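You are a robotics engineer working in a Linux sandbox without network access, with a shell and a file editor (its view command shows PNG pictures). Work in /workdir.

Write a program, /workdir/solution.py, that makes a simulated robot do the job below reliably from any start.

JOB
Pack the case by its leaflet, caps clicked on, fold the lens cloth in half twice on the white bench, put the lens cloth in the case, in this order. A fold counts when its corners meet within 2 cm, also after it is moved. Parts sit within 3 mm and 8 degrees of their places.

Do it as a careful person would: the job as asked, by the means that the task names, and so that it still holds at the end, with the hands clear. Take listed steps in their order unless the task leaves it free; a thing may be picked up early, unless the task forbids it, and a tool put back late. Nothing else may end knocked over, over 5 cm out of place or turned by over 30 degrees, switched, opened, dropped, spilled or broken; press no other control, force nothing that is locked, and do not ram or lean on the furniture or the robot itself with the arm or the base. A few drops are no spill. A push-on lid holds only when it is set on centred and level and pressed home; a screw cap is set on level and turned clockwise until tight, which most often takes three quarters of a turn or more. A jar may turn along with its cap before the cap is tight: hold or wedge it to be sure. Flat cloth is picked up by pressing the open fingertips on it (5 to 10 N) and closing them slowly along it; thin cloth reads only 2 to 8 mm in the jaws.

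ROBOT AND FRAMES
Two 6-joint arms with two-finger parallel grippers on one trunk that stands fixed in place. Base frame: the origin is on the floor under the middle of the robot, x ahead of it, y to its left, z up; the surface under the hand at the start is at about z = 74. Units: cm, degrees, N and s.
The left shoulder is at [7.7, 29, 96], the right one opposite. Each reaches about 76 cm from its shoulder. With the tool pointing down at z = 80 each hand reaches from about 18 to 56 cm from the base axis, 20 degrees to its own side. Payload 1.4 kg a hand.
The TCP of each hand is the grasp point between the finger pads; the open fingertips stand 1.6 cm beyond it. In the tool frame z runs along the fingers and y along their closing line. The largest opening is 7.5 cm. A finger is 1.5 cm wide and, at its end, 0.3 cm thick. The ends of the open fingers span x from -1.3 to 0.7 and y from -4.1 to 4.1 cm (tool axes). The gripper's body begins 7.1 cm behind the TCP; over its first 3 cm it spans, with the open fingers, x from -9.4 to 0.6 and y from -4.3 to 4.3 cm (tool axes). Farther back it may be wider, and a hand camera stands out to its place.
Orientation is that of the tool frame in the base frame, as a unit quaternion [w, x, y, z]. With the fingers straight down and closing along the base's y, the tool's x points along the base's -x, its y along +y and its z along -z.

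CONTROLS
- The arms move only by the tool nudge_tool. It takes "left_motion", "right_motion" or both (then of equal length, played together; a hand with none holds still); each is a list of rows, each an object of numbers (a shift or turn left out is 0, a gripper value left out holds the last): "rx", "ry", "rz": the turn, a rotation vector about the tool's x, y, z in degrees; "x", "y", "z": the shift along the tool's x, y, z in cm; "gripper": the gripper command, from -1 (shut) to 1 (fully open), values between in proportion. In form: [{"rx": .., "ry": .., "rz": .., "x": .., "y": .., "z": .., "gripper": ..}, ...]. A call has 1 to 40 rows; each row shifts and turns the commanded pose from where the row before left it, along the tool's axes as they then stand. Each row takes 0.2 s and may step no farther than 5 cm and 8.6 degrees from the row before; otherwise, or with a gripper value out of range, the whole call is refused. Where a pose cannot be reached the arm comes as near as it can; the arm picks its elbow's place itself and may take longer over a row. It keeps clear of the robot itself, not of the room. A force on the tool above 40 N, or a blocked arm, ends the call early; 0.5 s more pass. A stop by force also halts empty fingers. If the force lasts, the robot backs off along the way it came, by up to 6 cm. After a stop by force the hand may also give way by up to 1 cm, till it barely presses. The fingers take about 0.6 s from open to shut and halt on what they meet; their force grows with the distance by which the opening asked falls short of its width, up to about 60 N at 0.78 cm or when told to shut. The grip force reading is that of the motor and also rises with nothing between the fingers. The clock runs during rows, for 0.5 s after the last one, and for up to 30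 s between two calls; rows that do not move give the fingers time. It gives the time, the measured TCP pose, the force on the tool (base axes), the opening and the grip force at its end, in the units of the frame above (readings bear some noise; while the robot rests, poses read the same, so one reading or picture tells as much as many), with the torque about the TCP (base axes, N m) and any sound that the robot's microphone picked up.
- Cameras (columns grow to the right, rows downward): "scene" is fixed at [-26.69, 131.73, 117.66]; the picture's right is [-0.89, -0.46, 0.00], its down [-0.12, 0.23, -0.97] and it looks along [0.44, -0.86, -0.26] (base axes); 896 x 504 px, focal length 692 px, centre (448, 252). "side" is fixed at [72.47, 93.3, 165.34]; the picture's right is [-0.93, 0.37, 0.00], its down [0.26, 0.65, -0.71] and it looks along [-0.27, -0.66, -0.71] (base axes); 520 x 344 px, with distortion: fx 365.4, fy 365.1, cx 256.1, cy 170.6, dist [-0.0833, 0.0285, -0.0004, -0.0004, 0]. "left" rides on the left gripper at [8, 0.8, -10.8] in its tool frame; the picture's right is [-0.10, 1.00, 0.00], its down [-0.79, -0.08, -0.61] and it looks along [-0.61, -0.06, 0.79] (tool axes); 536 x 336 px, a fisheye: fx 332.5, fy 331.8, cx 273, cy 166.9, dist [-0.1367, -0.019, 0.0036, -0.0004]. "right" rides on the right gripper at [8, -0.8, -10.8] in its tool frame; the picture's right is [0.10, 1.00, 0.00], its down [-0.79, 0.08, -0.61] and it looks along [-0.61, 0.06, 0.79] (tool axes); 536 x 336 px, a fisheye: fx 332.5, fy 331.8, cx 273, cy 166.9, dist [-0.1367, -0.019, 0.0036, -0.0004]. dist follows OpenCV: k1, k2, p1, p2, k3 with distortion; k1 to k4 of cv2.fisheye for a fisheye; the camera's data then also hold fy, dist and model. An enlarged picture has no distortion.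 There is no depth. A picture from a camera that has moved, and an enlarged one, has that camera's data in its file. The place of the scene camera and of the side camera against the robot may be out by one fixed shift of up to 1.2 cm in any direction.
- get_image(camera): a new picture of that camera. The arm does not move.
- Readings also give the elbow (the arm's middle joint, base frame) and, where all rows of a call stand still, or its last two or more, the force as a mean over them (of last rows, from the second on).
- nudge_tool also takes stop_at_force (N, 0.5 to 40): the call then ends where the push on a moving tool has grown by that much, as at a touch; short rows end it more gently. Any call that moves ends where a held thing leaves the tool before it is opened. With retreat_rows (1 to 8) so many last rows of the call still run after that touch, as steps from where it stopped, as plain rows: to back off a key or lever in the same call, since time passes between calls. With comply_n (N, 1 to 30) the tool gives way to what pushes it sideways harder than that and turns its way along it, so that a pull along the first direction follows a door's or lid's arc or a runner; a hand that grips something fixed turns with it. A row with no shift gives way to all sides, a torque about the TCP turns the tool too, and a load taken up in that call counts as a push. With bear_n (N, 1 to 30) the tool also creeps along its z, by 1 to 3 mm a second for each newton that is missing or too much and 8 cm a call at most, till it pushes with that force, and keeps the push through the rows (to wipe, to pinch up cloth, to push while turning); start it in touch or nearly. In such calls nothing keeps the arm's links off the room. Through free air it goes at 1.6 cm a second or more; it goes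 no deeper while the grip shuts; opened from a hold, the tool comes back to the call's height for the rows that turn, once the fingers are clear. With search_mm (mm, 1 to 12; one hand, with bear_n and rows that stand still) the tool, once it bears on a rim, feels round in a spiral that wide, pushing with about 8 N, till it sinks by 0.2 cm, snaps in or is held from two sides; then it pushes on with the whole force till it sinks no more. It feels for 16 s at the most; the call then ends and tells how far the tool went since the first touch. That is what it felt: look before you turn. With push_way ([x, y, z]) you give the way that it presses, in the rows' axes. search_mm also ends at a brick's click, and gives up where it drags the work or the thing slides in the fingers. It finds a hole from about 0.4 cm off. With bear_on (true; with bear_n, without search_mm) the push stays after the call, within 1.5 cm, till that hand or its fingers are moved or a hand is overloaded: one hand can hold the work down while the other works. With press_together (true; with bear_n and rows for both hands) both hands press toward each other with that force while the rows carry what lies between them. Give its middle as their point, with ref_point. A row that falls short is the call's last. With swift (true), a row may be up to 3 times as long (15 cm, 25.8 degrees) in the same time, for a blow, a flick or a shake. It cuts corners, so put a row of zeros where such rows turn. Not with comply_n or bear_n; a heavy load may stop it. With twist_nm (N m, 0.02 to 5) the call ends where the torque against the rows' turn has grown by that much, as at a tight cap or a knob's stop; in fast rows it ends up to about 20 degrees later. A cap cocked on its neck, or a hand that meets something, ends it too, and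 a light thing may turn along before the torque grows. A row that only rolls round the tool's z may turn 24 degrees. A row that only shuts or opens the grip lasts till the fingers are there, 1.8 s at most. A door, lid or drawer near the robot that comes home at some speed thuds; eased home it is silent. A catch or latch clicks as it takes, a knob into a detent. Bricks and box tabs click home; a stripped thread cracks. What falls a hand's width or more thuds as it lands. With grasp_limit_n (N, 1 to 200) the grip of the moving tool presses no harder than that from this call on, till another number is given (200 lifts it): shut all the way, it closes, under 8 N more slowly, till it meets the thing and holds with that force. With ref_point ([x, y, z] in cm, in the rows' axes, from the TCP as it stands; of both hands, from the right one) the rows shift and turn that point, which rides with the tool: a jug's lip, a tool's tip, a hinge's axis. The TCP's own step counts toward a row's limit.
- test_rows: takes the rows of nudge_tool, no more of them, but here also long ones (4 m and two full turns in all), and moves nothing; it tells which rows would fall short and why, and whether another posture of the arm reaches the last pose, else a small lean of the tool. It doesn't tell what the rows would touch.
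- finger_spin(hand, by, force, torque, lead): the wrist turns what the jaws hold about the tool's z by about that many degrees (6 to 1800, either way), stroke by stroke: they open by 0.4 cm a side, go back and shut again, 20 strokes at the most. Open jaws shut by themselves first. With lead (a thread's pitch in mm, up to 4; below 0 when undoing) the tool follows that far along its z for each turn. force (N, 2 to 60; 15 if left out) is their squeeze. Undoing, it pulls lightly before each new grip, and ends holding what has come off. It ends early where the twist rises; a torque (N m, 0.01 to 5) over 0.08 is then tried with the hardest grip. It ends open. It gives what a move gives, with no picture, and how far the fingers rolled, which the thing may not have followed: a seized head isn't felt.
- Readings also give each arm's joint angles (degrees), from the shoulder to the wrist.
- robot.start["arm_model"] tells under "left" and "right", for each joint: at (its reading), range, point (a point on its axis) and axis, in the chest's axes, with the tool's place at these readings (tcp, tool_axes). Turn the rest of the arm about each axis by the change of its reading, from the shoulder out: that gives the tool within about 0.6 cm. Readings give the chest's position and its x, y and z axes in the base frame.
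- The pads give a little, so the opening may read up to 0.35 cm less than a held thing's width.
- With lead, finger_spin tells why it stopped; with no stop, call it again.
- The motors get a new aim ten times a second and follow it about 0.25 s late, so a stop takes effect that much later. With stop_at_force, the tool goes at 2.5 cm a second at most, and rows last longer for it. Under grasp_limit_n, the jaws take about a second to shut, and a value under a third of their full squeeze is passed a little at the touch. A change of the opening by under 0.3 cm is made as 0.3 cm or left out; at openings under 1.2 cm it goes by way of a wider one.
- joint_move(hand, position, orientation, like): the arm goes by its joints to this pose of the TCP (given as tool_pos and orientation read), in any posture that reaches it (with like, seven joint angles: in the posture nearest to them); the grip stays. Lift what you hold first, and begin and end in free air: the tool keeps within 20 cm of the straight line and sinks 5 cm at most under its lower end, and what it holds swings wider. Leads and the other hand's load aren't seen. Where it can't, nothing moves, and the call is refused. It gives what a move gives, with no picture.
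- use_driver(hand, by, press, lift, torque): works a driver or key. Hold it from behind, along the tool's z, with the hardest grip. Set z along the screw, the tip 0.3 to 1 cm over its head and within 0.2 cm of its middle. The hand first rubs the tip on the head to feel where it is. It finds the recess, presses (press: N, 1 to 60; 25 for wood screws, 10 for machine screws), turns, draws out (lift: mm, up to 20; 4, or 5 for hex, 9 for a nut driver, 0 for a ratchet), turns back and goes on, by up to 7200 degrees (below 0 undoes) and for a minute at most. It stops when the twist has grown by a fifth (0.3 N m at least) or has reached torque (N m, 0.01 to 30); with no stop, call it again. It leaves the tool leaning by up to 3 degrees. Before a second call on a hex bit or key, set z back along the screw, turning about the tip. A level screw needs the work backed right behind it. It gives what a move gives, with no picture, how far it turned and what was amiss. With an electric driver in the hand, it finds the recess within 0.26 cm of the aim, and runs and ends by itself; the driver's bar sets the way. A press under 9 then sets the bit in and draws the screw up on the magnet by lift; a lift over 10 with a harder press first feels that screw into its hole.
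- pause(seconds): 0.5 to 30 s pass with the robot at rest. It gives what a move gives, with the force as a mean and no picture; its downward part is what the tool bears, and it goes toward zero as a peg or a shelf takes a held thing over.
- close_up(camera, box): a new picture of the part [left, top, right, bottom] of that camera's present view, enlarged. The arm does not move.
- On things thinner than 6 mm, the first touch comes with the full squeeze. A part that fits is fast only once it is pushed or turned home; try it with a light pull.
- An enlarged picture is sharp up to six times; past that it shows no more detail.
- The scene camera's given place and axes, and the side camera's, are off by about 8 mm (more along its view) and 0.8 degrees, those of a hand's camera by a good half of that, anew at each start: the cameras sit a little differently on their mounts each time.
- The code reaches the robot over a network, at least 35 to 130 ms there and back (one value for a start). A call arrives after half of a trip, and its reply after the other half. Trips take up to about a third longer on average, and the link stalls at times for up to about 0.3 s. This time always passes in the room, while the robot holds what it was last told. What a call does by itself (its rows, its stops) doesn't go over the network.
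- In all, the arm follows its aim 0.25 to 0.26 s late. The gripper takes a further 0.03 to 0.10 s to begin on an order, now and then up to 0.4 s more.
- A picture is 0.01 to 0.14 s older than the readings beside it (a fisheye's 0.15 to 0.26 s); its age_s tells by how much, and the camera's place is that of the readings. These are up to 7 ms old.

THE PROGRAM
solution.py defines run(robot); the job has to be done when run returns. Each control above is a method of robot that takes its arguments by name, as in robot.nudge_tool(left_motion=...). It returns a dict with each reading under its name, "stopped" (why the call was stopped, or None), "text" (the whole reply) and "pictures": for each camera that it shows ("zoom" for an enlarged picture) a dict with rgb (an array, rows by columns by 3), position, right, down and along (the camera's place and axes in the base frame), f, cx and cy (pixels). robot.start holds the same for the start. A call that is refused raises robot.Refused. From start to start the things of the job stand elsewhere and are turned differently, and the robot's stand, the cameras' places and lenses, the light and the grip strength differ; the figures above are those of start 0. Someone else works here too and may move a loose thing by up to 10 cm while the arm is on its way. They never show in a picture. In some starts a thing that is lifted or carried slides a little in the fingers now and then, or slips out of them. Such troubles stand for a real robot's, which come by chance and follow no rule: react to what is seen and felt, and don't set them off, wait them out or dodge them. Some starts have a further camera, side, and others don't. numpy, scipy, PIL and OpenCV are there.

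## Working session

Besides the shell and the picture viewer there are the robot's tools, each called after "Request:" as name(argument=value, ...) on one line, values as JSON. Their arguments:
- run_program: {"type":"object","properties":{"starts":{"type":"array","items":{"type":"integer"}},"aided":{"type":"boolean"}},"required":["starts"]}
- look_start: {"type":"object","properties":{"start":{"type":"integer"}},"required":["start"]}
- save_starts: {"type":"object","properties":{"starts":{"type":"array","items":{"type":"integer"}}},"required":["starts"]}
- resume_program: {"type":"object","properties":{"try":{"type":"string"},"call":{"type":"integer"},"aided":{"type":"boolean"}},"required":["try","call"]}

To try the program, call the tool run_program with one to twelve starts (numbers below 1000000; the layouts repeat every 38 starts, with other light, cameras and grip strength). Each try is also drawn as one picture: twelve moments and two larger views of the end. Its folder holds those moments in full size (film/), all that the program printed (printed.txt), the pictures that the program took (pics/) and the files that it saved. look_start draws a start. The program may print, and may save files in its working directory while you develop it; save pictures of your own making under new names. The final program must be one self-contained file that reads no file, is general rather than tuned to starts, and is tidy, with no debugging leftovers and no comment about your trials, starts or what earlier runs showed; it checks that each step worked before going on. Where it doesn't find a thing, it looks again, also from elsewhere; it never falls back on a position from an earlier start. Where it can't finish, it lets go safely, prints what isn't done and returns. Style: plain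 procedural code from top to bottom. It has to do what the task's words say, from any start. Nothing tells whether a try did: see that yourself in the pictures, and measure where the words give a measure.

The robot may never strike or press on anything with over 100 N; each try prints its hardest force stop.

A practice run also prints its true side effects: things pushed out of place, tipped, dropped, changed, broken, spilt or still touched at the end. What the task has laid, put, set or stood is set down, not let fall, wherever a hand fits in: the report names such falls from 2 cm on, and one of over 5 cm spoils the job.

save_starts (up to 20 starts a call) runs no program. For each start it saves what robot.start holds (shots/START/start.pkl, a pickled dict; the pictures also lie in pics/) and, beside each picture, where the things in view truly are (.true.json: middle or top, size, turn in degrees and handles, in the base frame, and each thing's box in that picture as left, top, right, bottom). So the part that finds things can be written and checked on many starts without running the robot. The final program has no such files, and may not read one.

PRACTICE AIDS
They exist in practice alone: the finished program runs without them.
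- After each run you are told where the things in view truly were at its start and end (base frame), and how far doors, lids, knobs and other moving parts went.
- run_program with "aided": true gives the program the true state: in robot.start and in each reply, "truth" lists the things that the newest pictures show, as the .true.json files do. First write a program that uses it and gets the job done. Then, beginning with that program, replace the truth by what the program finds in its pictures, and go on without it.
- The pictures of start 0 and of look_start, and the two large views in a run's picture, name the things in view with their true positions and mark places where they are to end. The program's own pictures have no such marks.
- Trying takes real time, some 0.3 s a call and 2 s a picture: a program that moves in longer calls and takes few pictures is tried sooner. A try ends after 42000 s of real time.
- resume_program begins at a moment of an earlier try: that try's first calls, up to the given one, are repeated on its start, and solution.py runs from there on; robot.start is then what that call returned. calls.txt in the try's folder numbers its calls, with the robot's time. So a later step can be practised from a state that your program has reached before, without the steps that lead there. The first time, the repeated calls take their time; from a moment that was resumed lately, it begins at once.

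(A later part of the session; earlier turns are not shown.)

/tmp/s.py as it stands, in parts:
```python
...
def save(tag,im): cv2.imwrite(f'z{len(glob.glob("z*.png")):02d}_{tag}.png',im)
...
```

View /workdir/runs/131_start4533/film.png

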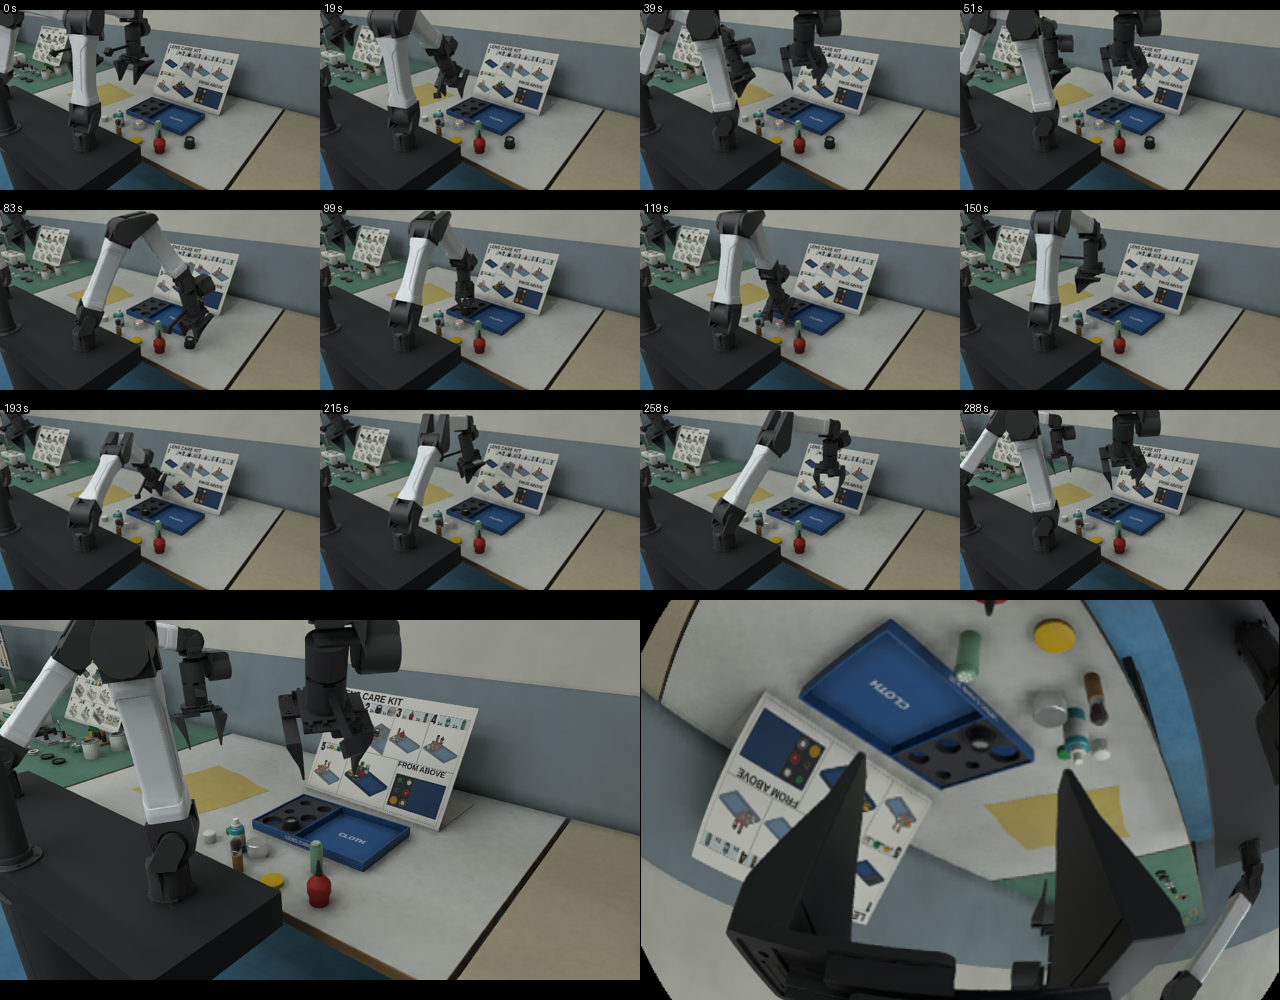

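```bash
cd /workdir/dev; cat p6.py
```

```text
# ---------------------------------------------------------------- packing

IN_FINGERS = np.array([.6, .25, .6, 2, 6, .001])
SWINGS = (0, 20, -20, 40, -40)
IN_CASE = np.array([.3, .3, .3, 6, 6, .001])
ASIDE = .15 * np.array([(0, 0), (0, 0), (-1, 0), (1, 0), (0, 1), (0, -1), (0, 0)])      # aims of the tries to set a part in


def look_at(hand, name, around=3):
    """A picture and a close look at a part. Other loose parts that the picture shows to be gone are forgotten."""
    view, half = look(hand), height_of(name) / 2
    for other, T in list(W['scene'].items()):
        if other not in (name, 'case') and T[2, 3] < BENCH + .3:
            _, share, count, _ = fit([view], other, T, ON_BENCH / 2, (1, .4, .15))
            if count > 30 and share < .3:
                note(('aim', 'gone', other))
                lose(other)
    return [view, close_look(view, apply(W['scene'][name], [0, 0, half - .5]), half + around)]


def follow_case(view):
    """If the view shows the case elsewhere, moves it there with its contents; tells whether it did."""
    seen, case = see_case(view), W['scene']['case']
    off = np.zeros(6) if seen is None else between(case, seen[0]) * [1, 1, 0, 0, 0, 1]
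    moved = norm(off[:2]) > 1.5 or abs(off[5]) > 3
    for name in ['case'] + [name for name in SHAPE if seated(name)] if moved else []:
        W['scene'][name] = case @ twist(off) @ inv(case) @ W['scene'][name]
    return moved


def watch(hand, name, held=()):
    """Views of a part from the hand and, if the case shows how they go together, one from the parked hand."""
    views = look_at(hand, name)
    aligned = align(views, held)
    if (not aligned or norm((views[0]['tool'] - tool_now(hand))[:3, 3]) > 1.2) and follow_case(look(OTHER[hand])):
        raise Trouble('the case has been moved')
    if aligned:
        far = look_at(OTHER[hand], name, 8)
        for view in far:
            view['other hand'] = views[0]['tool'], opening(hand)
        if align(far):
            return views + far[1:]
    return views


def find_again(name):
    """Seeks a part that is not where it was thought to be: first near there, then all over the bench."""
    places, views = ground_places(), []
    regions = [places[norm(places - W['lost'][name]) < 15]] if name in W['lost'] else []
    for region, looks in zip(regions + [places], (3, 6) if regions else (7,)):
        targets = region[::1 + len(region) // 150] + [0, 0, 2]
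        need = np.ones(len(targets))
        for k in range(looks):
            hand, T, worth = best_view(SIDE, targets, need)
            use(hand)
            travel(hand, T, FULL_OPEN)
            views.append(look(hand))
            align(views[-1:])
            need = need * (1 - .8 * worth)
            found = search_part(views[-3:], name, region) if k else None
            if found is not None:
                W['scene'][name] = found
                return
    raise Trouble('the %s is not to be found' % name)


def lose(name):
    if name in W['scene']:
        W['lost'][name] = np.r_[W['scene'].pop(name)[:2, 3], BENCH]


def holds(hand, name):
    return W['squeeze'][hand] < 200 and -1.5 < opening(hand) - 2 * HOLD[name][0] < .8 and opening(hand) > .5


def pick(hand, name, hold):
    """Takes a part with the hold and lifts it a little; tells whether it was there and came along."""
    width, planned = 2 * HOLD[name][0] + 2, W['scene'][name]
    above = planned @ hold @ shift(z=-np.clip((height_of(name) + 2.8 - hold[2, 3]) / -hold[2, 2], 5, 9))
    cloud = apply(above, hand_points(width))
    travel(hand, shift(z=np.clip((floor_under(cloud, 1.2) + 1.2 - cloud[:, 2]).max(), 0, 8)) @ above, width)
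    for rise, spread in ((1.0, .8), (0, .3)):
        spread = [spread, spread, .2, .001, .001, .001] if planned[2, 2] > .9999 else [spread] * 3 + [4, 4, .001]
        seen = see_part(look_at(hand, name), name, [W['scene'][name]], spread)
        if seen is None or norm(seen[:3, 3] - planned[:3, 3]) > 2:
            if rise:
                return False
            seen = W['scene'][name]
        W['scene'][name], T = seen, shift(z=rise) @ seen @ hold
        if rise:
            travel(hand, T)
        else:
            glide(hand, T, .5)
        settle(hand, T, within=(.3, .3, .3, 3, 3, 5) if rise else (.12, .12, .12, 1.2, 1.2, 5))
    note(('down', hand, name))
    W['grip'] = inv(tool_now(hand)) @ seen
    W['grip'][1, 3] = 0
    W['first grip'] = W['grip']
    W['squeeze'][hand] = HOLD[name][2]
    set_fingers(hand, [0, 0])
    if holds(hand, name):
        glide(hand, shift(z=2) @ tool_now(hand), .5)
    note(('up', hand, name))
    return holds(hand, name)


def see_held(hand, name, goal, swings=(0,)):
    """Finds how the part lies in the fingers. Gives its goal, moved by the arm's present error."""
    if not holds(hand, name):
        raise Trouble('the %s slipped from the fingers' % name)
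    W['scene'][name] = tool_now(hand) @ W['grip']
    views = watch(hand, name, [name])
    pads = views[0]['tool'] @ shift(z=1)
    guesses = [pads @ twist([0, 0, 0, 0, swing, 0]) @ inv(pads) @ W['scene'][name] @ shift(z=-slip)
               for swing in swings for slip in (0, 1)]
    seen = see_part(views, name, guesses, IN_FINGERS / (1 if len(views) > 2 else 2))
    if seen is None:
        raise Trouble('the %s is not seen in the fingers' % name)
    W['scene'][name], W['grip'] = seen, inv(views[0]['tool']) @ seen
    if name in CAP and goal[2, 3] > BENCH + 2:
        base = see_part(views, CAP[name][0], [goal_of(CAP[name][0])], [.2, .2, .1, 4, 4, .001])
        goal = goal if base is None else pose(goal[:3, :3], apply(base, [0, 0, CAP[name][1]]))
    note(('held', name, seen, goal, len(views)))
    return tool_now(hand) @ inv(views[0]['tool']) @ goal


def carry(hand, name, goal):
    """Brings the held part to a pose in free air."""
    travel(hand, goal @ inv(W['grip']), load=(name, apply(W['grip'], part_points(name))))


def hover(hand, goal, rise, within):
    """Brings the held part over the goal: first up or across, then down."""
    miss = miss_of(hand, shift(z=rise) @ goal, W['grip'])
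    if norm(miss[:2]) > .3 and abs(miss[2]) > .3:
        corner = shift(*-miss[:2], rise) if miss[2] > 0 else shift(z=rise - miss[2])
        settle(hand, corner @ goal, W['grip'], (.25, .25, .3, 4, 4, 8), 4)
    if miss[2] < -.8:
        glide(hand, shift(z=rise + .2) @ goal @ inv(W['grip']), .5)
    settle(hand, shift(z=rise) @ goal, W['grip'], (within, within, .2, 1.5, 1.5, 6))


def strain(hand, grip, forces):
    """By how many degrees each joint gives when the frame grip pushes with each force (base axes)."""
    now = tool_now(hand)
    lever = np.degrees(jacobian(hand, joints_for(hand, now), shift(*(now @ grip)[:3, 3]))[:3]) / 100
    return forces @ lever / STIFFNESS


def leads(hand, grip, forces):
    """By how much each joint's command has to lead for the frame grip to push with each force."""
    lead = strain(hand, grip, forces)
    return W['sag'][hand] + lead + SLACK * np.tanh(lead)


def press(hand, grip, force):
    """Pushes the frame grip straight down with the force."""
    start, end = joints_for(hand, W['command'][hand]), read_joints(hand) + leads(hand, grip, np.array([0, 0, -force]))
    return send({hand: [start + (end - start) * k for k in (.34, .67, 1, 1)]})


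def rub(hand, T, force, sideways):
    """Presses the held part down at the pose and pushes it round in all directions, so that it finds its way in."""
    k = np.arange(14)
    round_about = sideways * np.interp(k, [0, 2, 11, 13], [0, 1, 1, 0])[:, None] * direction(45 * k + 180) * [1, 1.4]
    forces = np.c_[(round_about + [.08 * force, 0]) @ T[:2, :2].T, -force * np.interp(k, [0, 2, 11, 13], [.3, 1, 1, .7])]
    return send({hand: motor_angles(hand, T @ inv(W['grip'])) + leads(hand, W['grip'], forces)})


def lower(hand, goal, entry, lean):
    """Lowers the held part step by step, but no farther than it follows. Gives its height over the goal."""
    for k, rise in enumerate(np.arange(entry - .3, -.75, -.45)):
        glide(hand, shift(z=rise) @ goal @ twist(lean * ([k < 1] * 3 + [k < 2] * 3)) @ inv(W['grip']), .25)
        left = -miss_of(hand, goal, W['grip'])[2]
        if left > rise + .5 or left < .15:
            break
    return left


def aim(hand, name, place, goal, spot, rise):
    """Brings the held part by sight over a spot near its goal. Gives the goal as last seen."""
    for _ in range(3):
        hover(hand, goal @ spot, rise, .15)
        goal = see_held(hand, name, place)
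        slid = between(inv(W['first grip']), inv(W['grip']))
        if norm(slid[:3]) > 1.8 or norm(slid[3:]) > 12:
            raise Trouble('the %s has slid in the fingers' % name)
        miss = miss_of(hand, goal @ spot, W['grip'])
        if norm(miss[:2]) < .25 and norm(miss[3:5]) < 3:
            break
    hover(hand, goal @ spot, rise, .1)
    return goal


def insert(hand, name, place):
    """Sets the held part into its pocket or onto its neck, edge first, and sees that it has gone in straight."""
    entry = CAP[name][2] - CAP[name][1] if name in CAP else FOAM_TOP - CASE_FLOOR
    over = height_of(CAP[name][0]) - CAP[name][1] if name in CAP else entry
    deep, lean = max(entry - .5, .55), np.array([-.25, 0, 0, 0, -4 if name in CAP else 4, 0])
    carry(hand, name, shift(z=over + 2) @ place)
    goal = see_held(hand, name, place, SWINGS)
    if norm(between(W['first grip'], W['grip'])[3:]) > 12:
        raise Trouble('the %s has swung in the fingers' % name)
    hover(hand, goal, over + .8, .2)
    for aside in ASIDE:
        goal = aim(hand, name, place, goal, shift(*aside) @ twist(lean), entry + .6)
        spot = goal @ shift(*aside)
        left = lower(hand, spot, entry, lean)
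        note(('tap', hand, name, goal))
        for sideways in (1, 1.8, 2.6):
            if left > deep and norm(miss_of(hand, spot, W['grip'])[:2]) < .45 and 'snap' not in W['heard']:
                rub(hand, shift(z=entry - .1) @ spot @ twist(lean * [0, 0, 0, 1, 1, 1]), 4, sideways)
                left = -miss_of(hand, goal, W['grip'])[2]
                note(('rub', hand, name, goal))
        if 'snap' in W['heard']:
            return
        if left < deep + .15:
            glide(hand, shift(z=-.3) @ goal @ inv(W['grip']), .25)
            goal = see_held(hand, name, place)
            miss = miss_of(hand, goal, W['grip'])
            note(('in', name, miss))
            if -miss[2] < deep and norm(miss[:2]) < .35 and norm(miss[3:5]) < 8:
                return
        press(hand, np.eye(4), 0)
        glide(hand, shift(z=entry + .8 + miss_of(hand, goal, W['grip'])[2]) @ tool_now(hand), .3)
    raise Trouble('the %s does not go in' % name)


def click_on(hand, name):
    """Presses a held cap harder and harder till it snaps on."""
    for force in range(4, 33, 4):
        if 'snap' in W['heard'] or not press(hand, W['grip'], force):
            break
    note(('clicked', name, force, W['heard']))
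    if 'snap' in W['heard']:
        W['clicked'].add(name)


def set_down(hand, name, place):
    """Stands the held part on the bench."""
    carry(hand, name, shift(z=2) @ place)
    try:
        place = see_held(hand, name, place, SWINGS)
    except Trouble:
        if not holds(hand, name):
            raise
    hover(hand, place, .7, .5)
    glide(hand, shift(z=-.6) @ place @ inv(W['grip']), .3)
    W['scene'][name] = shift(*(tool_now(hand) @ W['grip'])[:2, 3], BENCH)


def put_aside(hand, name):
    """Stands the held part on some free spot; tells whether it stayed in the fingers till there."""
    for _ in range(3):
        try:
            set_down(hand, name, plan_stand(hand, name))
            return True
        except Trouble:
            note(('trouble',))
            W['scene'][name] = tool_now(hand) @ W['grip']
            if not holds(hand, name):
                return False
            glide(hand, shift(z=3) @ tool_now(hand), 1)
    foot = apply(tool_now(hand) @ W['grip'], part_points(name))
    glide(hand, shift(z=(floor_under(foot, 0, [name]) - foot[:, 2]).max()) @ tool_now(hand), .5)
    return False


def let_go(hand, name):
    """Eases the arm, opens the fingers as far as there is room and lifts them off the part."""
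    press(hand, np.eye(4), 0)
    T, widths = tool_now(hand), 2 * HOLD[name][0] + np.array([.9, 1.4, 2])
    costs = np.array([crowding(apply(T, hand_points(width)), [name]) for width in widths])
    set_fingers(hand, [widths[costs <= costs[0] + .1].max()] * 2)
    W['squeeze'][hand] = 200
    glide(hand, T @ shift(z=-np.clip((W['scene'][name][2, 3] + height_of(name) + 2.5 - T[2, 3]) / -T[2, 2], 5, 8)), 1)


def seated(name):
    if name not in W['scene'] or name in CAP and name not in W['clicked']:
        return False
    off = between(goal_of(name), W['scene'][name])
    return norm(off[:2]) < .4 and abs(off[2]) < .25 and norm(off[3:5]) < 6.5


def review(hand, name):
    """Looks whether the part just put in, and those before it, sit in their places."""
    W['scene'][name] = goal_of(name)
    views = watch(hand, name)
    for other in ORDER:
        if other == name or seated(other) or other in W['clicked'] and other not in W['scene']:
            goal = goal_of(other)
            _, share, count, _ = fit(views, other, goal, IN_CASE / 6, (.15, .1))
            note(('review', other, share, count))
            W['scene'][other] = goal
            if other == name or share < .6 and count > 60:
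                guesses = [goal @ twist([0, 0, rise, *tilt * direction(way), 0])
                           for rise, tilt in ((.7, 20), (1, 45)) for way in range(0, 360, 60)]
                seen = see_part(views, other, [goal, goal @ shift(z=1.3)] + guesses, IN_CASE)
                note(('seat', other, seen))
                if seen is None:
                    lose(other)
                else:
                    W['scene'][other] = seen


def move_part(name):
    """Takes a part to its place or nearer to it. If that goes amiss, it is stood on the bench or sought anew."""
    for cap in W['clicked']:
        if CAP[cap][0] == name:
            W['scene'].pop(cap, None)
    hand, hold, W['scene'][name], end = plan_move(name)
    use(hand)
    W['heard'], there = '', False
    try:
        there = pick(hand, name, hold)
        if not there:
            raise Trouble('the %s was not taken' % name)
        if end[2, 3] > BENCH:
            insert(hand, name, end)
            if name in CAP:
                click_on(hand, name)
        else:
            set_down(hand, name, end)
    except Trouble:
        note(('trouble',))
        W['missed'].append((name, hand, heading(hold)[1]))
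        if holds(hand, name):
            there = put_aside(hand, name)
        elif W['squeeze'][hand] < 200:
            there, W['scene'][name] = False, tool_now(hand) @ W['grip']
    let_go(hand, name)
    if norm((W['scene'][name] - goal_of(name))[:2, 3]) < 1.5:
        review(hand, name)
    elif not there:
        lose(name)


def pack_case():
    """Puts the parts in and the caps on, in the leaflet's order, till all are seen in their places."""
    tries = dict.fromkeys(ORDER, 0)
    while not all(map(seated, ORDER)):
        unplaced = [name for name in ORDER if not seated(name)]
        name = next((name for name in unplaced if name not in {*W['scene'], *W['clicked']} and tries[name] < 3), unplaced[0])
        tries[name] += 1
        if tries[name] > 14:
            raise Trouble('the %s does not get into its place' % name)
        try:
            if name in W['scene']:
                move_part(name)
            else:
                find_again(name)
        except Trouble:
            note(('trouble',))
            tries[name] += 2
            lose(name)
            back_off()
```

```bash
cd /workdir/runs/131_start4533/pics; python3 - <<'E'
from PIL import Image, ImageDraw
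names=['095_right','096_zoom','099_right','100_zoom','115_right','120_right','132_right','133_zoom','138_right','139_zoom','149_right','153_right']
W,H=480,320
im=Image.new('RGB',(W*4,H*3))
for i,n in enumerate(names):
    a=Image.open(n+'.png').convert('RGB');a.thumbnail((W,H));ImageDraw.Draw(a).text((3,3),n,fill=(255,255,0));im.paste(a,(i%4*W,i//4*H))
im.save('/workdir/v/a.png')
E
```

```text
(no output)
```

View /workdir/v/a.png

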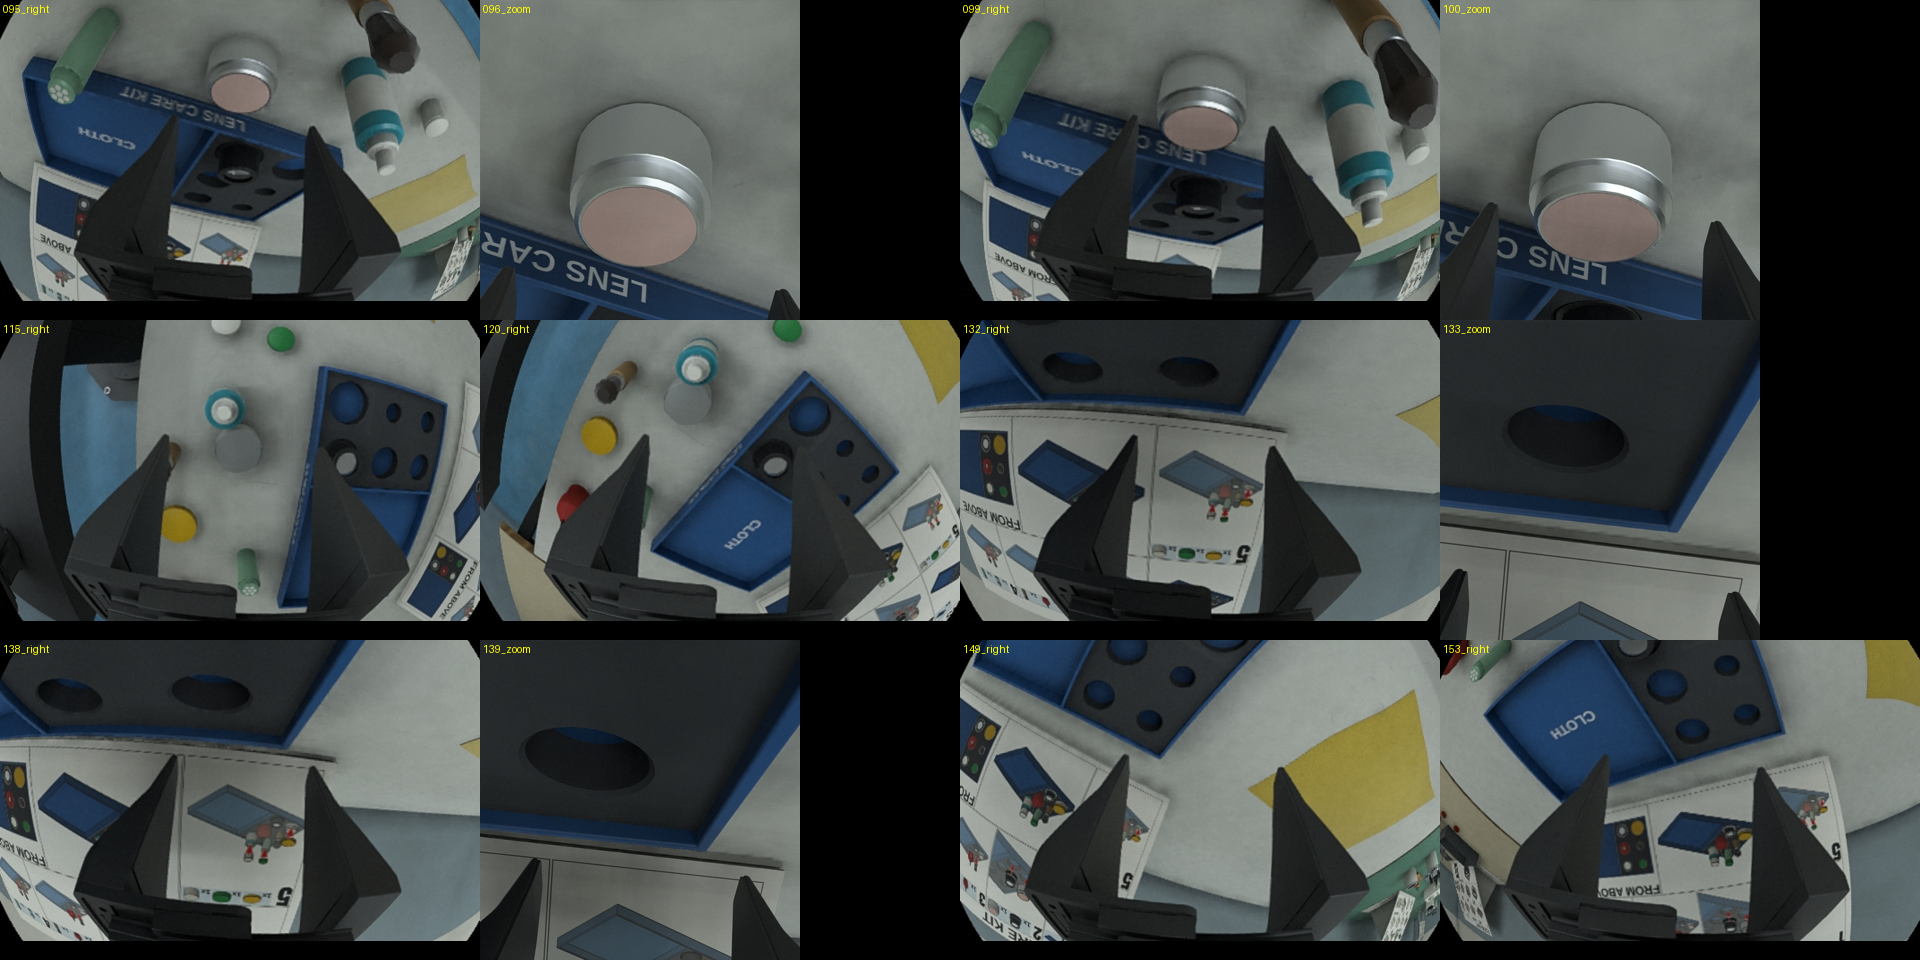

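View /workdir/runs/131_start4527/film.png

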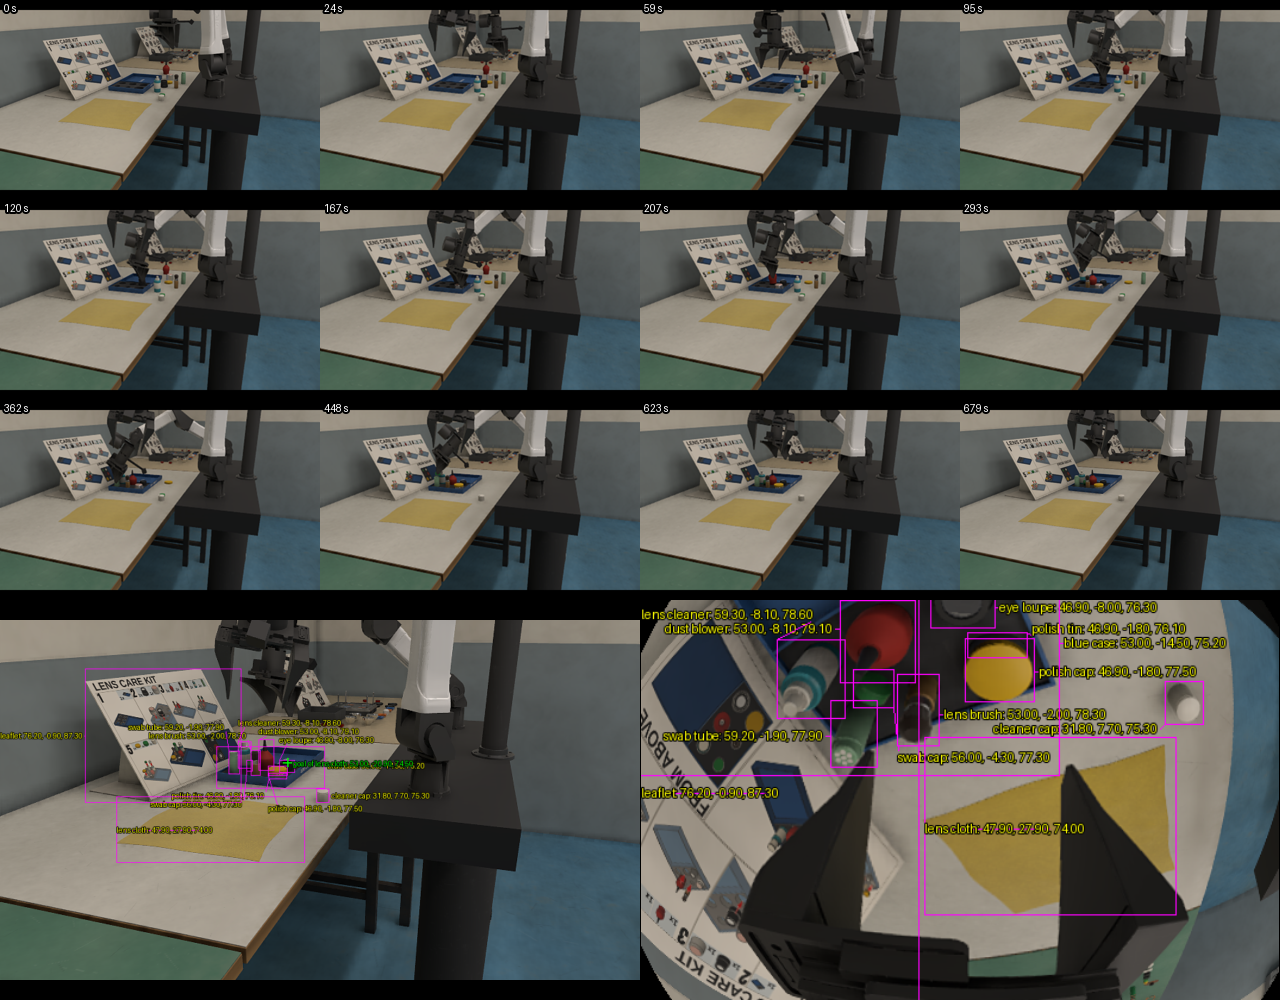

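```bash
cd /workdir/dev; cat p4.py; cat p5.py
```

```text
# ---------------------------------------------------------------- finding things

FINGERTIPS = np.array([[.6, 3.98, 1.5], [.6, -3.98, 1.5]])
ON_BENCH = np.array([1.5, 1.5, .001, .001, .001, .001])     # how far the six coordinates of a standing part may be off
ANY_CASE = np.array([5, 5, 2, 5, 5, 8])
SAME_CASE = np.array([.3, .3, .2, .4, .4, .4])


def look(hand):
    return make_view(hand, W['robot'].get_image(camera=hand)['pictures'][hand])


def close_look(view, middle, radius):
    """An enlarged picture of a ball around the middle, taken from where the view was taken."""
    h, w = view['image'].shape[:2]
    half = min(view['f'][0] * radius / norm(middle - view['camera'][:3, 3]), h / 2 - 1)
    u, v = np.clip(project(view, middle), half, [w - half, h - half])
    box = [int(u - half), int(v - half), int(u + half), int(v + half)]
    return make_view(view['hand'], W['robot'].close_up(camera=view['hand'], box=box)['pictures']['zoom'])


def usable(view, pixels):
    """Which pixels show the room rather than the hand."""
    if 'free' not in view:
        h, w = view['image'].shape[:2]
        grid = np.mgrid[1:h + 2:3, 1:w + 2:3][::-1].transpose(1, 2, 0).astype(float)
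        view['free'] = ~hidden_by_hands(view, rays(view, grid), both=False)
    cell = np.clip(pixels // 3, 0, np.array(view['free'].shape[::-1]) - 1).astype(int)
    return in_picture(view, pixels) & view['free'][cell[..., 1], cell[..., 0]]


def grid_points(xs, ys, z=BENCH):
    x, y = np.meshgrid(xs, ys, indexing='ij')
    return np.stack([x.ravel(), y.ravel(), np.full(x.size, z)], 1)


def search_case(view):
    """The place and turn at which the bay, the foam and the bench around them match best."""
    bay = grid_points(np.linspace(-8, 8, 4), np.linspace(-14, 1, 4), CASE_FLOOR)
    foam = grid_points([-8.7, -3.1, 3.1, 8.5], [4.3, 9.6, 15], FOAM_TOP)
    around = np.array([[x, y, 0] for x in (-12, 0, 12) for y in (-19, -7, 7, 19) if x or abs(y) > 9])
    colours = np.array([COLOUR['blue']] * len(bay) + [COLOUR['foam']] * len(foam) + [(1, 1, 1)] * len(around))
    places, best = grid_points(np.arange(32, 82, 1.2), np.arange(-55, 35, 1.2)), []
    for yaw in range(-30, 31, 10):
        pixels = project(view, places[:, None] + np.vstack([bay, foam, around]) @ rot([0, 0, yaw]).T)
        score = ((likeness(sample(view['image'], pixels), colours) - .4) * usable(view, pixels)).sum(1)
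        best.append((score.max() - abs(yaw) / 20, pose(rot([0, 0, yaw]), places[score.argmax()])))
    return max(best, key=lambda entry: entry[0])[1]


def see_case(view):
    """The case as this view shows it, with the weight matrix of that pose; None if it is not seen well."""
    for attempt in range(2):
        if attempt or 'case' in W['scene']:
            guess = search_case(view) if attempt else W['scene']['case']
            T, share, count, information = fit([view], 'case', guess, ANY_CASE, (3, 3, 2, 1, .5, .3, .15, .15))
            if share > .55 and share * count > 90:
                return T, information
    return None


def align(views, held=()):
    """Takes out what is left of the arm's error in views from one pose, by the case and what is in it; tells whether that worked.

    What the hand holds moves along with it.
    """
    def correct(change):
        for view in views:
            view['tool'], view['camera'] = change @ view['tool'], change @ view['camera']
        for name in held:
            W['scene'][name] = change @ W['scene'][name]

    case, best = W['scene']['case'], (.4, views[0]['tool'])
    packed = [name for name in SHAPE if seated(name) and name not in held]
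    for wide in ((1, .6), (3, 2, 1.2, .6)):
        first = views[0]['tool']
        for reaches in (wide, (.4, .2, .15)):
            T, share, count, _ = fit(views, 'case', case, SAME_CASE, reaches, packed)
            correct(case @ inv(T))
        if share > best[0] and count > 60:
            best = share, views[0]['tool']
        correct(first @ inv(views[0]['tool']))
        if best[0] > .5:
            break
    correct(best[1] @ inv(first))
    return best[0] > .4


def see_fingertips(views):
    """Pixels of the two open fingertips: the ends of what stays dark in all of a hand's views."""
    bright = cv2.GaussianBlur(np.max([np.minimum(v['image'].max(2), .8) for v in views], 0), (0, 0), .6)
    dark = cv2.resize(bright, None, fx=4, fy=4, interpolation=cv2.INTER_CUBIC) < .55
    labels = cv2.connectedComponents(dark.astype(np.uint8))[1]
    tips = []
    for tip in FINGERTIPS:
        u, v = (4 * project(views[0], apply(views[0]['tool'], tip + [0, tip[1] / 5, -3.5]))).astype(int)
        left = max(u - 200, 0)
        near = labels[v - 40:v + 40, left:u + 200]
        rows, columns = np.nonzero(labels[:, left:u + 200] == np.bincount(near[near > 0], minlength=1).argmax())
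        tips.append([(left + columns[rows < rows.min() + 6].mean() + .5) / 4 - .5, rows.min() / 4 - .5])
    return np.array(tips)


def calibrate(sightings, tips):
    """Finds the joints' errors, the cameras' mounts and the case's place that best explain the sightings."""
    prior = np.r_[np.tile([.5, .8, 1, 4, 2.5, 2.5, 2, 1.2, .8, .6, .4, .6, .4, .4, .4], 2), 50, 50, 30]
    roots = [np.linalg.cholesky(np.linalg.inv(np.linalg.inv(information + 1e-6 * np.eye(6))
                                              + np.diag([.08] * 3 + [.2] * 3) ** 2)).T for _, _, information in sightings]
    first, home = W['scene']['case'], joints_for('left', tool([32, 13, 96]))

    def misfits(x):
        groups = []
        for hand, part in zip(SIDE, x[:30].reshape(2, 15)):
            W['offset'][hand], W['drift'][hand], W['mount'][hand] = part[:6], part[6:9], twist(part[9:])
            near_home = forward(hand, home + part[:6])[:3, 3] + part[6:9] - forward(hand, home)[:3, 3]
            groups.append(np.r_[near_home / .6, 0, 0, 0])
        W['scene']['case'] = first @ twist(np.r_[x[30:32], 0, 0, 0, x[32]])
        for (view, seen, _), root in zip(sightings, roots):
            place_view(view)
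            groups.append(root @ between(seen, inv(view['camera']) @ W['scene']['case']))
        for view, pixels in tips:
            place_view(view)
            groups.append(np.r_[(project(view, apply(view['tool'], FINGERTIPS)) - pixels).ravel() / 1.5, 0, 0])
        return np.array(groups)

    x = np.zeros(33)
    for turn in range(7 if tips else 3):
        r = misfits(x)
        J = np.stack([(misfits(x + d) - r) / .01 for d in .01 * np.eye(33)], -1).reshape(-1, 33)
        weight = np.repeat(1 / (1 + (turn > 1) * (r * r).sum(1) / 25), 6)
        x = x - np.linalg.solve(J.T @ (J * weight[:, None]) + np.diag(prior ** -2), J.T @ (weight * r.ravel()) + x / prior ** 2)
    return norm(misfits(x))


def part_score(view, name, places, axis):
    """How much the view looks like the part with its foot at each place, and how much of it is in sight there."""
    shape, (a, b, _), colours = SHAPE[name], bands(name), band_colours(name, axis)
    eye = view['camera'][:3, 3] - places - axis * height_of(name) / 2
    up, aside = unit(eye) @ axis[:, None], unit(np.cross(axis, eye))
    out, toward = np.sqrt(abs(1 - up * up)), np.cross(aside, axis)

    def spots(z, r, angle):
        return (places[:, None] + (r * np.cos(angle))[..., None] * toward[:, None]
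                + (r * np.sin(angle))[..., None] * aside[:, None] + z[..., None] * axis)

    z, r = (shape[1:] + shape[:-1]).T / 2
    area = norm(np.diff(shape, axis=0)) * r
    band = np.repeat(np.flatnonzero((area > .06 * area.sum()) & (a > -.5)), 3)
    angle = np.resize([-1, 0, 1], len(band)) * np.where(a[band] > .5, .8, 2.1)
    pixels = project(view, spots(z[band], r[band], angle))
    weight = area[band] * np.maximum(a[band] * np.cos(angle) * out + b[band] * up, 0) * np.where(a[band] > .5, 1, 1.8)
    free = weight * usable(view, pixels)
    inside = (likeness(sample(view['image'], pixels), colours[band]) * free).sum(1) / (free.sum(1) + 1e-6)

    angle = np.arange(12) * np.pi / 6 + np.pi / 12
    rise, wide = -np.cos(angle) * out, np.hypot(np.cos(angle) * up, np.sin(angle))
    outer = (rise[..., None] * shape[:, 0] + wide[..., None] * shape[:, 1]).argmax(-1)
    rim = spots(shape[outer, 0], shape[outer, 1], np.arctan2(np.sin(angle), np.cos(angle) * up))
    normal = spots(rise, wide, np.arctan2(np.sin(angle), np.cos(angle) * up)) - places[:, None]
    pixels = project(view, rim + np.array([-.3, .3])[:, None, None, None] * normal)
    step = np.minimum(norm(np.diff(sample(view['image'], pixels), axis=0)[0]) / .25, 1)
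    seen = usable(view, pixels).all(0)
    outline = (step * seen).sum(1) / (seen.sum(1) + 1e-6)
    return inside * outline, free.sum(1) / weight.sum(1) * seen.mean(1) * np.minimum(1, 35 / norm(eye)) ** 2


def combined_score(views, name, places, axis=np.array([0, 0, 1])):
    total, sight = np.zeros(len(places)), np.zeros(len(places))
    for view in views:
        near = usable(view, project(view, places + 1.5 * axis)) & (norm(places - view['camera'][:3, 3]) < 55)
        if near.any():
            score, share = part_score(view, name, places[near], axis)
            total[near] += score * share
            sight[near] += share
    return total / (sight + .1)


def ground_places(step=.4):
    """Points of the bench and of the case on which a loose part could rest."""
    places = grid_points(np.arange(-32, 16, step), np.arange(-41, 55, step), 0)
    inside = (abs(places[:, :2]) < CASE_HALF).all(1)
    places[inside, 2] = np.where(places[inside, 1] < FOAM_MIDDLE[1] - FOAM_HALF[1], CASE_FLOOR, FOAM_TOP)
    places = apply(W['scene']['case'], places)
    return places[places[:, 0] > 15]


def vacant(places, radius):
    """Which of the places have no known part within the radius."""
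    return np.all([norm(places[:, :2] - T[:2, 3]) > SHAPE[name][0, 1] + radius - .3
                   for name, T in W['scene'].items() if name in SHAPE] + [np.ones(len(places))], 0)


def find_parts(views):
    """Puts the parts into the scene that the views show standing on the bench, the plainest first."""
    places = ground_places()
    places = places[floor_under(places, 1) == BENCH]
    scores = {name: combined_score(views, name, places) for name in SHAPE}
    while scores:
        scores = {name: score * vacant(places, SHAPE[name][0, 1]) for name, score in scores.items()}
        name = max(scores, key=lambda n: scores[n].max())
        score = scores.pop(name)
        if score.max() > .3:
            W['scene'][name] = fit(views, name, shift(*places[score.argmax()]), ON_BENCH, (.5, .3, .15))[0]


def see_part(views, name, guesses, spread, least=.5):
    """The part's pose near the first guess, unless a later one fits clearly better; None if none fits."""
    found = None
    for k, guess in enumerate(guesses[:1] + guesses):
        T, share, count, _ = fit(views, name, guess, np.array(spread) / (1 if k else 4), (.8, .5, .3, .15, .1))
        if share > least and count > 30:
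            found, least = T, share + .08
        if least > .75:
            break
    return found


def search_part(views, name, places):
    """The pose of a part that the views show standing or lying at one of the places, or None."""
    radius, height = SHAPE[name][:, 1].max(), height_of(name)
    places, options = places[vacant(places, SHAPE[name][0, 1])], []
    for yaw, tilt in [(0, 0)] + [(yaw, 90) for yaw in range(0, 360, 15)]:
        R = rot([0, 0, yaw]) @ rot([0, tilt, 0])
        feet = places[::3] + [0, 0, radius] - height / 2 * R[:, 2] if tilt else places
        score = combined_score(views, name, feet, R[:, 2])
        spread = [.3, .6, .6, 10, 5, .001] if tilt else ON_BENCH + [0, 0, .2, 0, 0, 0]
        options.append((score.max() - .3 * (tilt > 0), pose(R, feet[score.argmax()]), spread))
    best, found = .65, None
    for score, guess, spread in sorted(options, key=lambda option: -option[0])[:6]:
        T, share, count, _ = fit(views, name, guess, spread, (.8, .5, .3, .15, .1))
        note(('search', name, score, share, count, T))
        share = share if count > 60 else score - .3       # from straight above, a part's rims merge and give few edges
        if score > .15 and share > .35 and score / 2 + share > best:
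            best, found = score / 2 + share, T
    return found


def best_view(hands, targets, need):
    """The hand and pose that show most of what is still needed at the target points, and what they show of each."""
    best, middle = (0, None, None, None), np.average(targets, axis=0, weights=need + 1e-6)
    spots = [np.r_[middle[:2] + (x, y), z] for x in (-20, -10, 0, 10) for y in range(-30, 31, 10) for z in (92, 100)]
    poses = np.array([tool(p, yaw, pitch) for p in spots for yaw in range(-90, 91, 30) for pitch in (-35, -20, -5, 10)])
    for hand in hands:
        view = W['open view'][hand]
        fine = poses[(joint_room(hand, poses) > 4) & (poses[:, 1, 3] * SIDE[hand] > -22)]
        cloud = placed_points(fine, few_hand_points(FULL_OPEN))
        fine = fine[(cloud[..., 2] > floor_under(cloud, 3) + 3).all(1)]
        if len(fine):
            local = np.einsum('nji,nkj->nki', fine[:, :3, :3], targets - fine[:, None, :3, 3])
            sight = (fine @ inv(view['tool']) @ view['camera'])[:, None, :3, 3] - targets
            worth = (usable(view, project(view, apply(view['tool'], local))) * np.minimum(1, 33 / norm(sight)) ** 2
                     * np.minimum(1, unit(sight)[..., 2] / .75) ** 2)
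            i = (worth @ need).argmax()
            best = max(best, (worth[i] @ need, hand, fine[i], worth[i]), key=lambda entry: entry[0])
    if best[1] is None:
        raise Trouble('no hand can look at the place')
    return best[1:]


def use(hand):
    """Gets the other hand out of the way."""
    if W['active'] not in (None, hand):
        park(W['active'])
    W['active'] = hand


def survey():
    """Looks over the bench, calibrates both arms on the case and finds the parts."""
    sightings, views = [], []

    def sight(hand, T):
        travel(hand, T, FULL_OPEN)
        view = W['open view'][hand] = look(hand)
        views.append(view)
        seen = see_case(view)
        if seen:
            W['scene'].setdefault('case', pose(rot([0, 0, np.degrees(seen[0][1, 0])]), [*seen[0][:2, 3], BENCH]))
            sightings.append((view, inv(view['camera']) @ seen[0], seen[1]))
            calibrate(sightings, [])
        return seen

    for hand in SIDE:
        anchor(hand, tool([28, 20 * SIDE[hand], 101]))
    park('left')
    for hand in ('right', 'left'):
        use(hand)
        s = SIDE[hand]
        for y, yaw in ((-22, 0), (-5, 30), (-38, -10)):
            if 'case' not in W['scene']:
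                sight(hand, tool([31, y, 97], yaw, 3))
        if 'case' not in W['scene']:
            raise Trouble('the case is not in sight')
        case = W['scene']['case']
        for x, y, yaw, pitch in (((-18, -8, 15, 12), (-11, 9, 45, 20), (-10, 9, -20, 20), (-15, 6, 20, 33)) if s < 0 else
                                 ((-20, 22, -30, 12), (-12, 15, -70, 20), (-12, 15, -5, 20), (-15, 15, -30, 33))):
            for T in (case @ tool([x - back, y, 14.5], yaw, pitch) for back in (0, 4, 8)):
                if joint_room(hand, T) > 3 and route(hand, tool_now(hand), T, FULL_OPEN):
                    sight(hand, T)
                    break
        targets = apply(case, grid_points(np.arange(-31, 9, 3), np.arange(-40, 41, 4), 2))
        targets = targets[(abs(apply(inv(case), targets)[:, :2]) > CASE_HALF).any(1)]
        need = np.where(s * (targets[:, 1] - case[1, 3]) > -10, 1.0, .2)
        for _ in range(3):
            _, T, worth = best_view([hand], targets, need)
            sight(hand, T)
            need = need * (1 - .8 * worth)
    calibrate(sightings, [(W['open view'][h], see_fingertips([v for v in views if v['hand'] == h])) for h in SIDE])
    for view in views:
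        place_view(view)
        align([view])
    find_parts(views)
    return views


# ---------------------------------------------------------------- planning the packing

ORDER = ('loupe', 'tin', 'blower', 'brush', 'cleaner', 'swab tube', 'tin cap', 'swab cap', 'cleaner cap')
# For each cap: the part it closes, the height of its seat on that part and the height of the neck's top.
CAP = {'tin cap': ('tin', 2.37, 3.2), 'swab cap': ('swab tube', 5.92, 6.86), 'cleaner cap': ('cleaner', 6.04, 7.04)}
# For each part: the radius where it is held, heights of the fingertips over its foot, and the squeeze (N).
HOLD = {'loupe': (1.8, (2.0,), 45), 'tin': (2.3, (1.5,), 45), 'blower': (2.25, (2.3, 3.0), 25),
        'brush': (1.1, (2.2, 3.0), 45), 'cleaner': (1.68, (2.6, 3.9), 40), 'swab tube': (1.28, (2.8, 4.1), 40),
        'tin cap': (2.4, (.2,), 35), 'swab cap': (1.39, (.25, .55), 35), 'cleaner cap': (1.44, (.5, 1.1), 35)}
PITCHES = (-42, -34, -10, 0, 10, 20, 28, 35, 41, 46, 50, 52, 54, 58)
TURNS = np.array([twist([0, 0, 0, 0, 0, yaw]) for yaw in range(-180, 180, 10)])
EYE = np.array([8, 0, -10.8])       # the hand's camera in the tool frame


def goal_of(name):
    """Where a part belongs."""
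    if name in CAP:
        return goal_of(CAP[name][0]) @ shift(z=CAP[name][1])
    return W['scene']['case'] @ shift(*POCKET[name][:2], CASE_FLOOR)


def hold_of(name, tip, pitch):
    """The tool's pose in the frame of a part that it holds with its fingertips at this height."""
    s, c = np.sin(np.radians(pitch)), np.cos(np.radians(pitch))
    return tool([-(.9 if name in CAP or name == 'tin' else .5) * s, 0, tip + 1.6 * c + .75 * abs(s)], 0, pitch)


def hold_costs(hand, name, hold, frames, spare):
    """For each pose of the part, the least cost at which the hand holds it so, and the index of the turn for that."""
    poses = np.array(frames)[:, None] @ TURNS @ hold
    room = np.minimum(joint_room(hand, poses), joint_room(hand, shift(z=4) @ poses) + 2)
    cost = np.where((room > -4) & (poses[..., 2, 2] < -.45),
                    1.2 * np.exp(-room / 6) + 3 * (room < 0) + .001 * abs(joints_for(hand, poses)[..., 5]), np.inf)
    fine = np.isfinite(cost)
    if fine.any():
        body = np.vstack([hand_points(2 * HOLD[name][0] + spare), [(11.5, y, -21) for y in (-3.5, 0, 3.5)]])
        sight = placed_points(poses[fine], np.outer(np.linspace(.25, 1, 7), EYE - [0, 0, 4]))
        cost[fine] += (crowding(placed_points(poses[fine], body), [name])
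                       + .6 * (floor_under(sight, 0, [name]) > sight[..., 2]).any(1))
    return cost.min(1), cost.argmin(1)


def free_stands(name):
    """Poses in which the part could stand on the bench for a while."""
    places = apply(W['scene']['case'], grid_points(np.arange(-26, 7, 4), np.arange(-30, 27, 4), 0))
    return [shift(*p) for p in places[(floor_under(places, 5.5, [name]) == BENCH) & (places[:, 0] > W['front'] + 4)]
            if not len(W['cloth']) or cv2.pointPolygonTest(np.float32(W['cloth']), tuple(p[:2]), True) < -4]


def plan_move(name):
    """The hand, its hold, and the part's pose at both ends of the move: to its place, or to a stand on the way there."""
    holds = [(hand, hold_of(name, tip, pitch), .05 * (hand != W['active']) + (pitch - 12) ** 2 / 5000 + tip / 20
              + .3 * sum(miss[:2] == (name, hand) and abs(miss[2] - pitch) < 9 for miss in W['missed'])
              + .6 * (height_of(name) - tip < .9))
             for hand in SIDE for tip in HOLD[name][1] for pitch in PITCHES]
    start, goal, extra = W['scene'][name], goal_of(name), np.array([h[2] for h in holds])

    def costs(frames, spare):
        return map(np.array, zip(*(hold_costs(hand, name, hold, frames, spare) for hand, hold, _ in holds)))

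    (leave, leave_turn), (arrive, arrive_turn) = costs([start], 1.6), costs([goal], .7)
    i = (leave[:, 0] + arrive[:, 0] + extra).argmin()
    cost, end = leave[i, 0] + arrive[i, 0], goal @ TURNS[arrive_turn[i, 0]]
    stands = free_stands(name) if cost > leave.min() + arrive.min() + .6 else []
    if stands:
        pause, pause_turn = costs(stands, 1.6)
        first, second = pause + leave + extra[:, None], pause + arrive + extra[:, None]
        k = (first.min(0) + second.min(0)).argmin()
        j, last = first[:, k].argmin(), second[:, k].argmin()
        by_stand = max(leave[j, 0], pause[j, k]) + max(arrive[last, 0], pause[last, k]) + .3
        if max(by_stand, arrive[last, 0] + pause[last, k] + .3) < cost:
            i, cost, end = j, by_stand, stands[k] @ TURNS[pause_turn[j, k]]
    if cost > 12:
        raise Trouble('no hand can bring the %s to its place' % name)
    return *holds[i][:2], start @ TURNS[leave_turn[i, 0]], end


def plan_stand(hand, name):
    """The best pose in which to stand the held part on the bench, as upright as the hand can have it."""
    pitch = heading(inv(W['grip']))[1]
    lean = twist([0, 0, 0, 0, pitch - np.clip(pitch, PITCHES[0], PITCHES[-2]), 0])
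    lean[2, 3] = -apply(lean, part_points(name))[:, 2].min()
    stands = np.reshape(free_stands(name), (-1, 4, 4))
    cost, turn = hold_costs(hand, name, lean @ inv(W['grip']), stands, 1.6)
    cost += norm(stands[:, :3, 3] - tool_now(hand)[:3, 3]) / 50
    return cheapest(zip(cost, stands @ TURNS[turn] @ lean), 'set the %s down' % name)[0]
```

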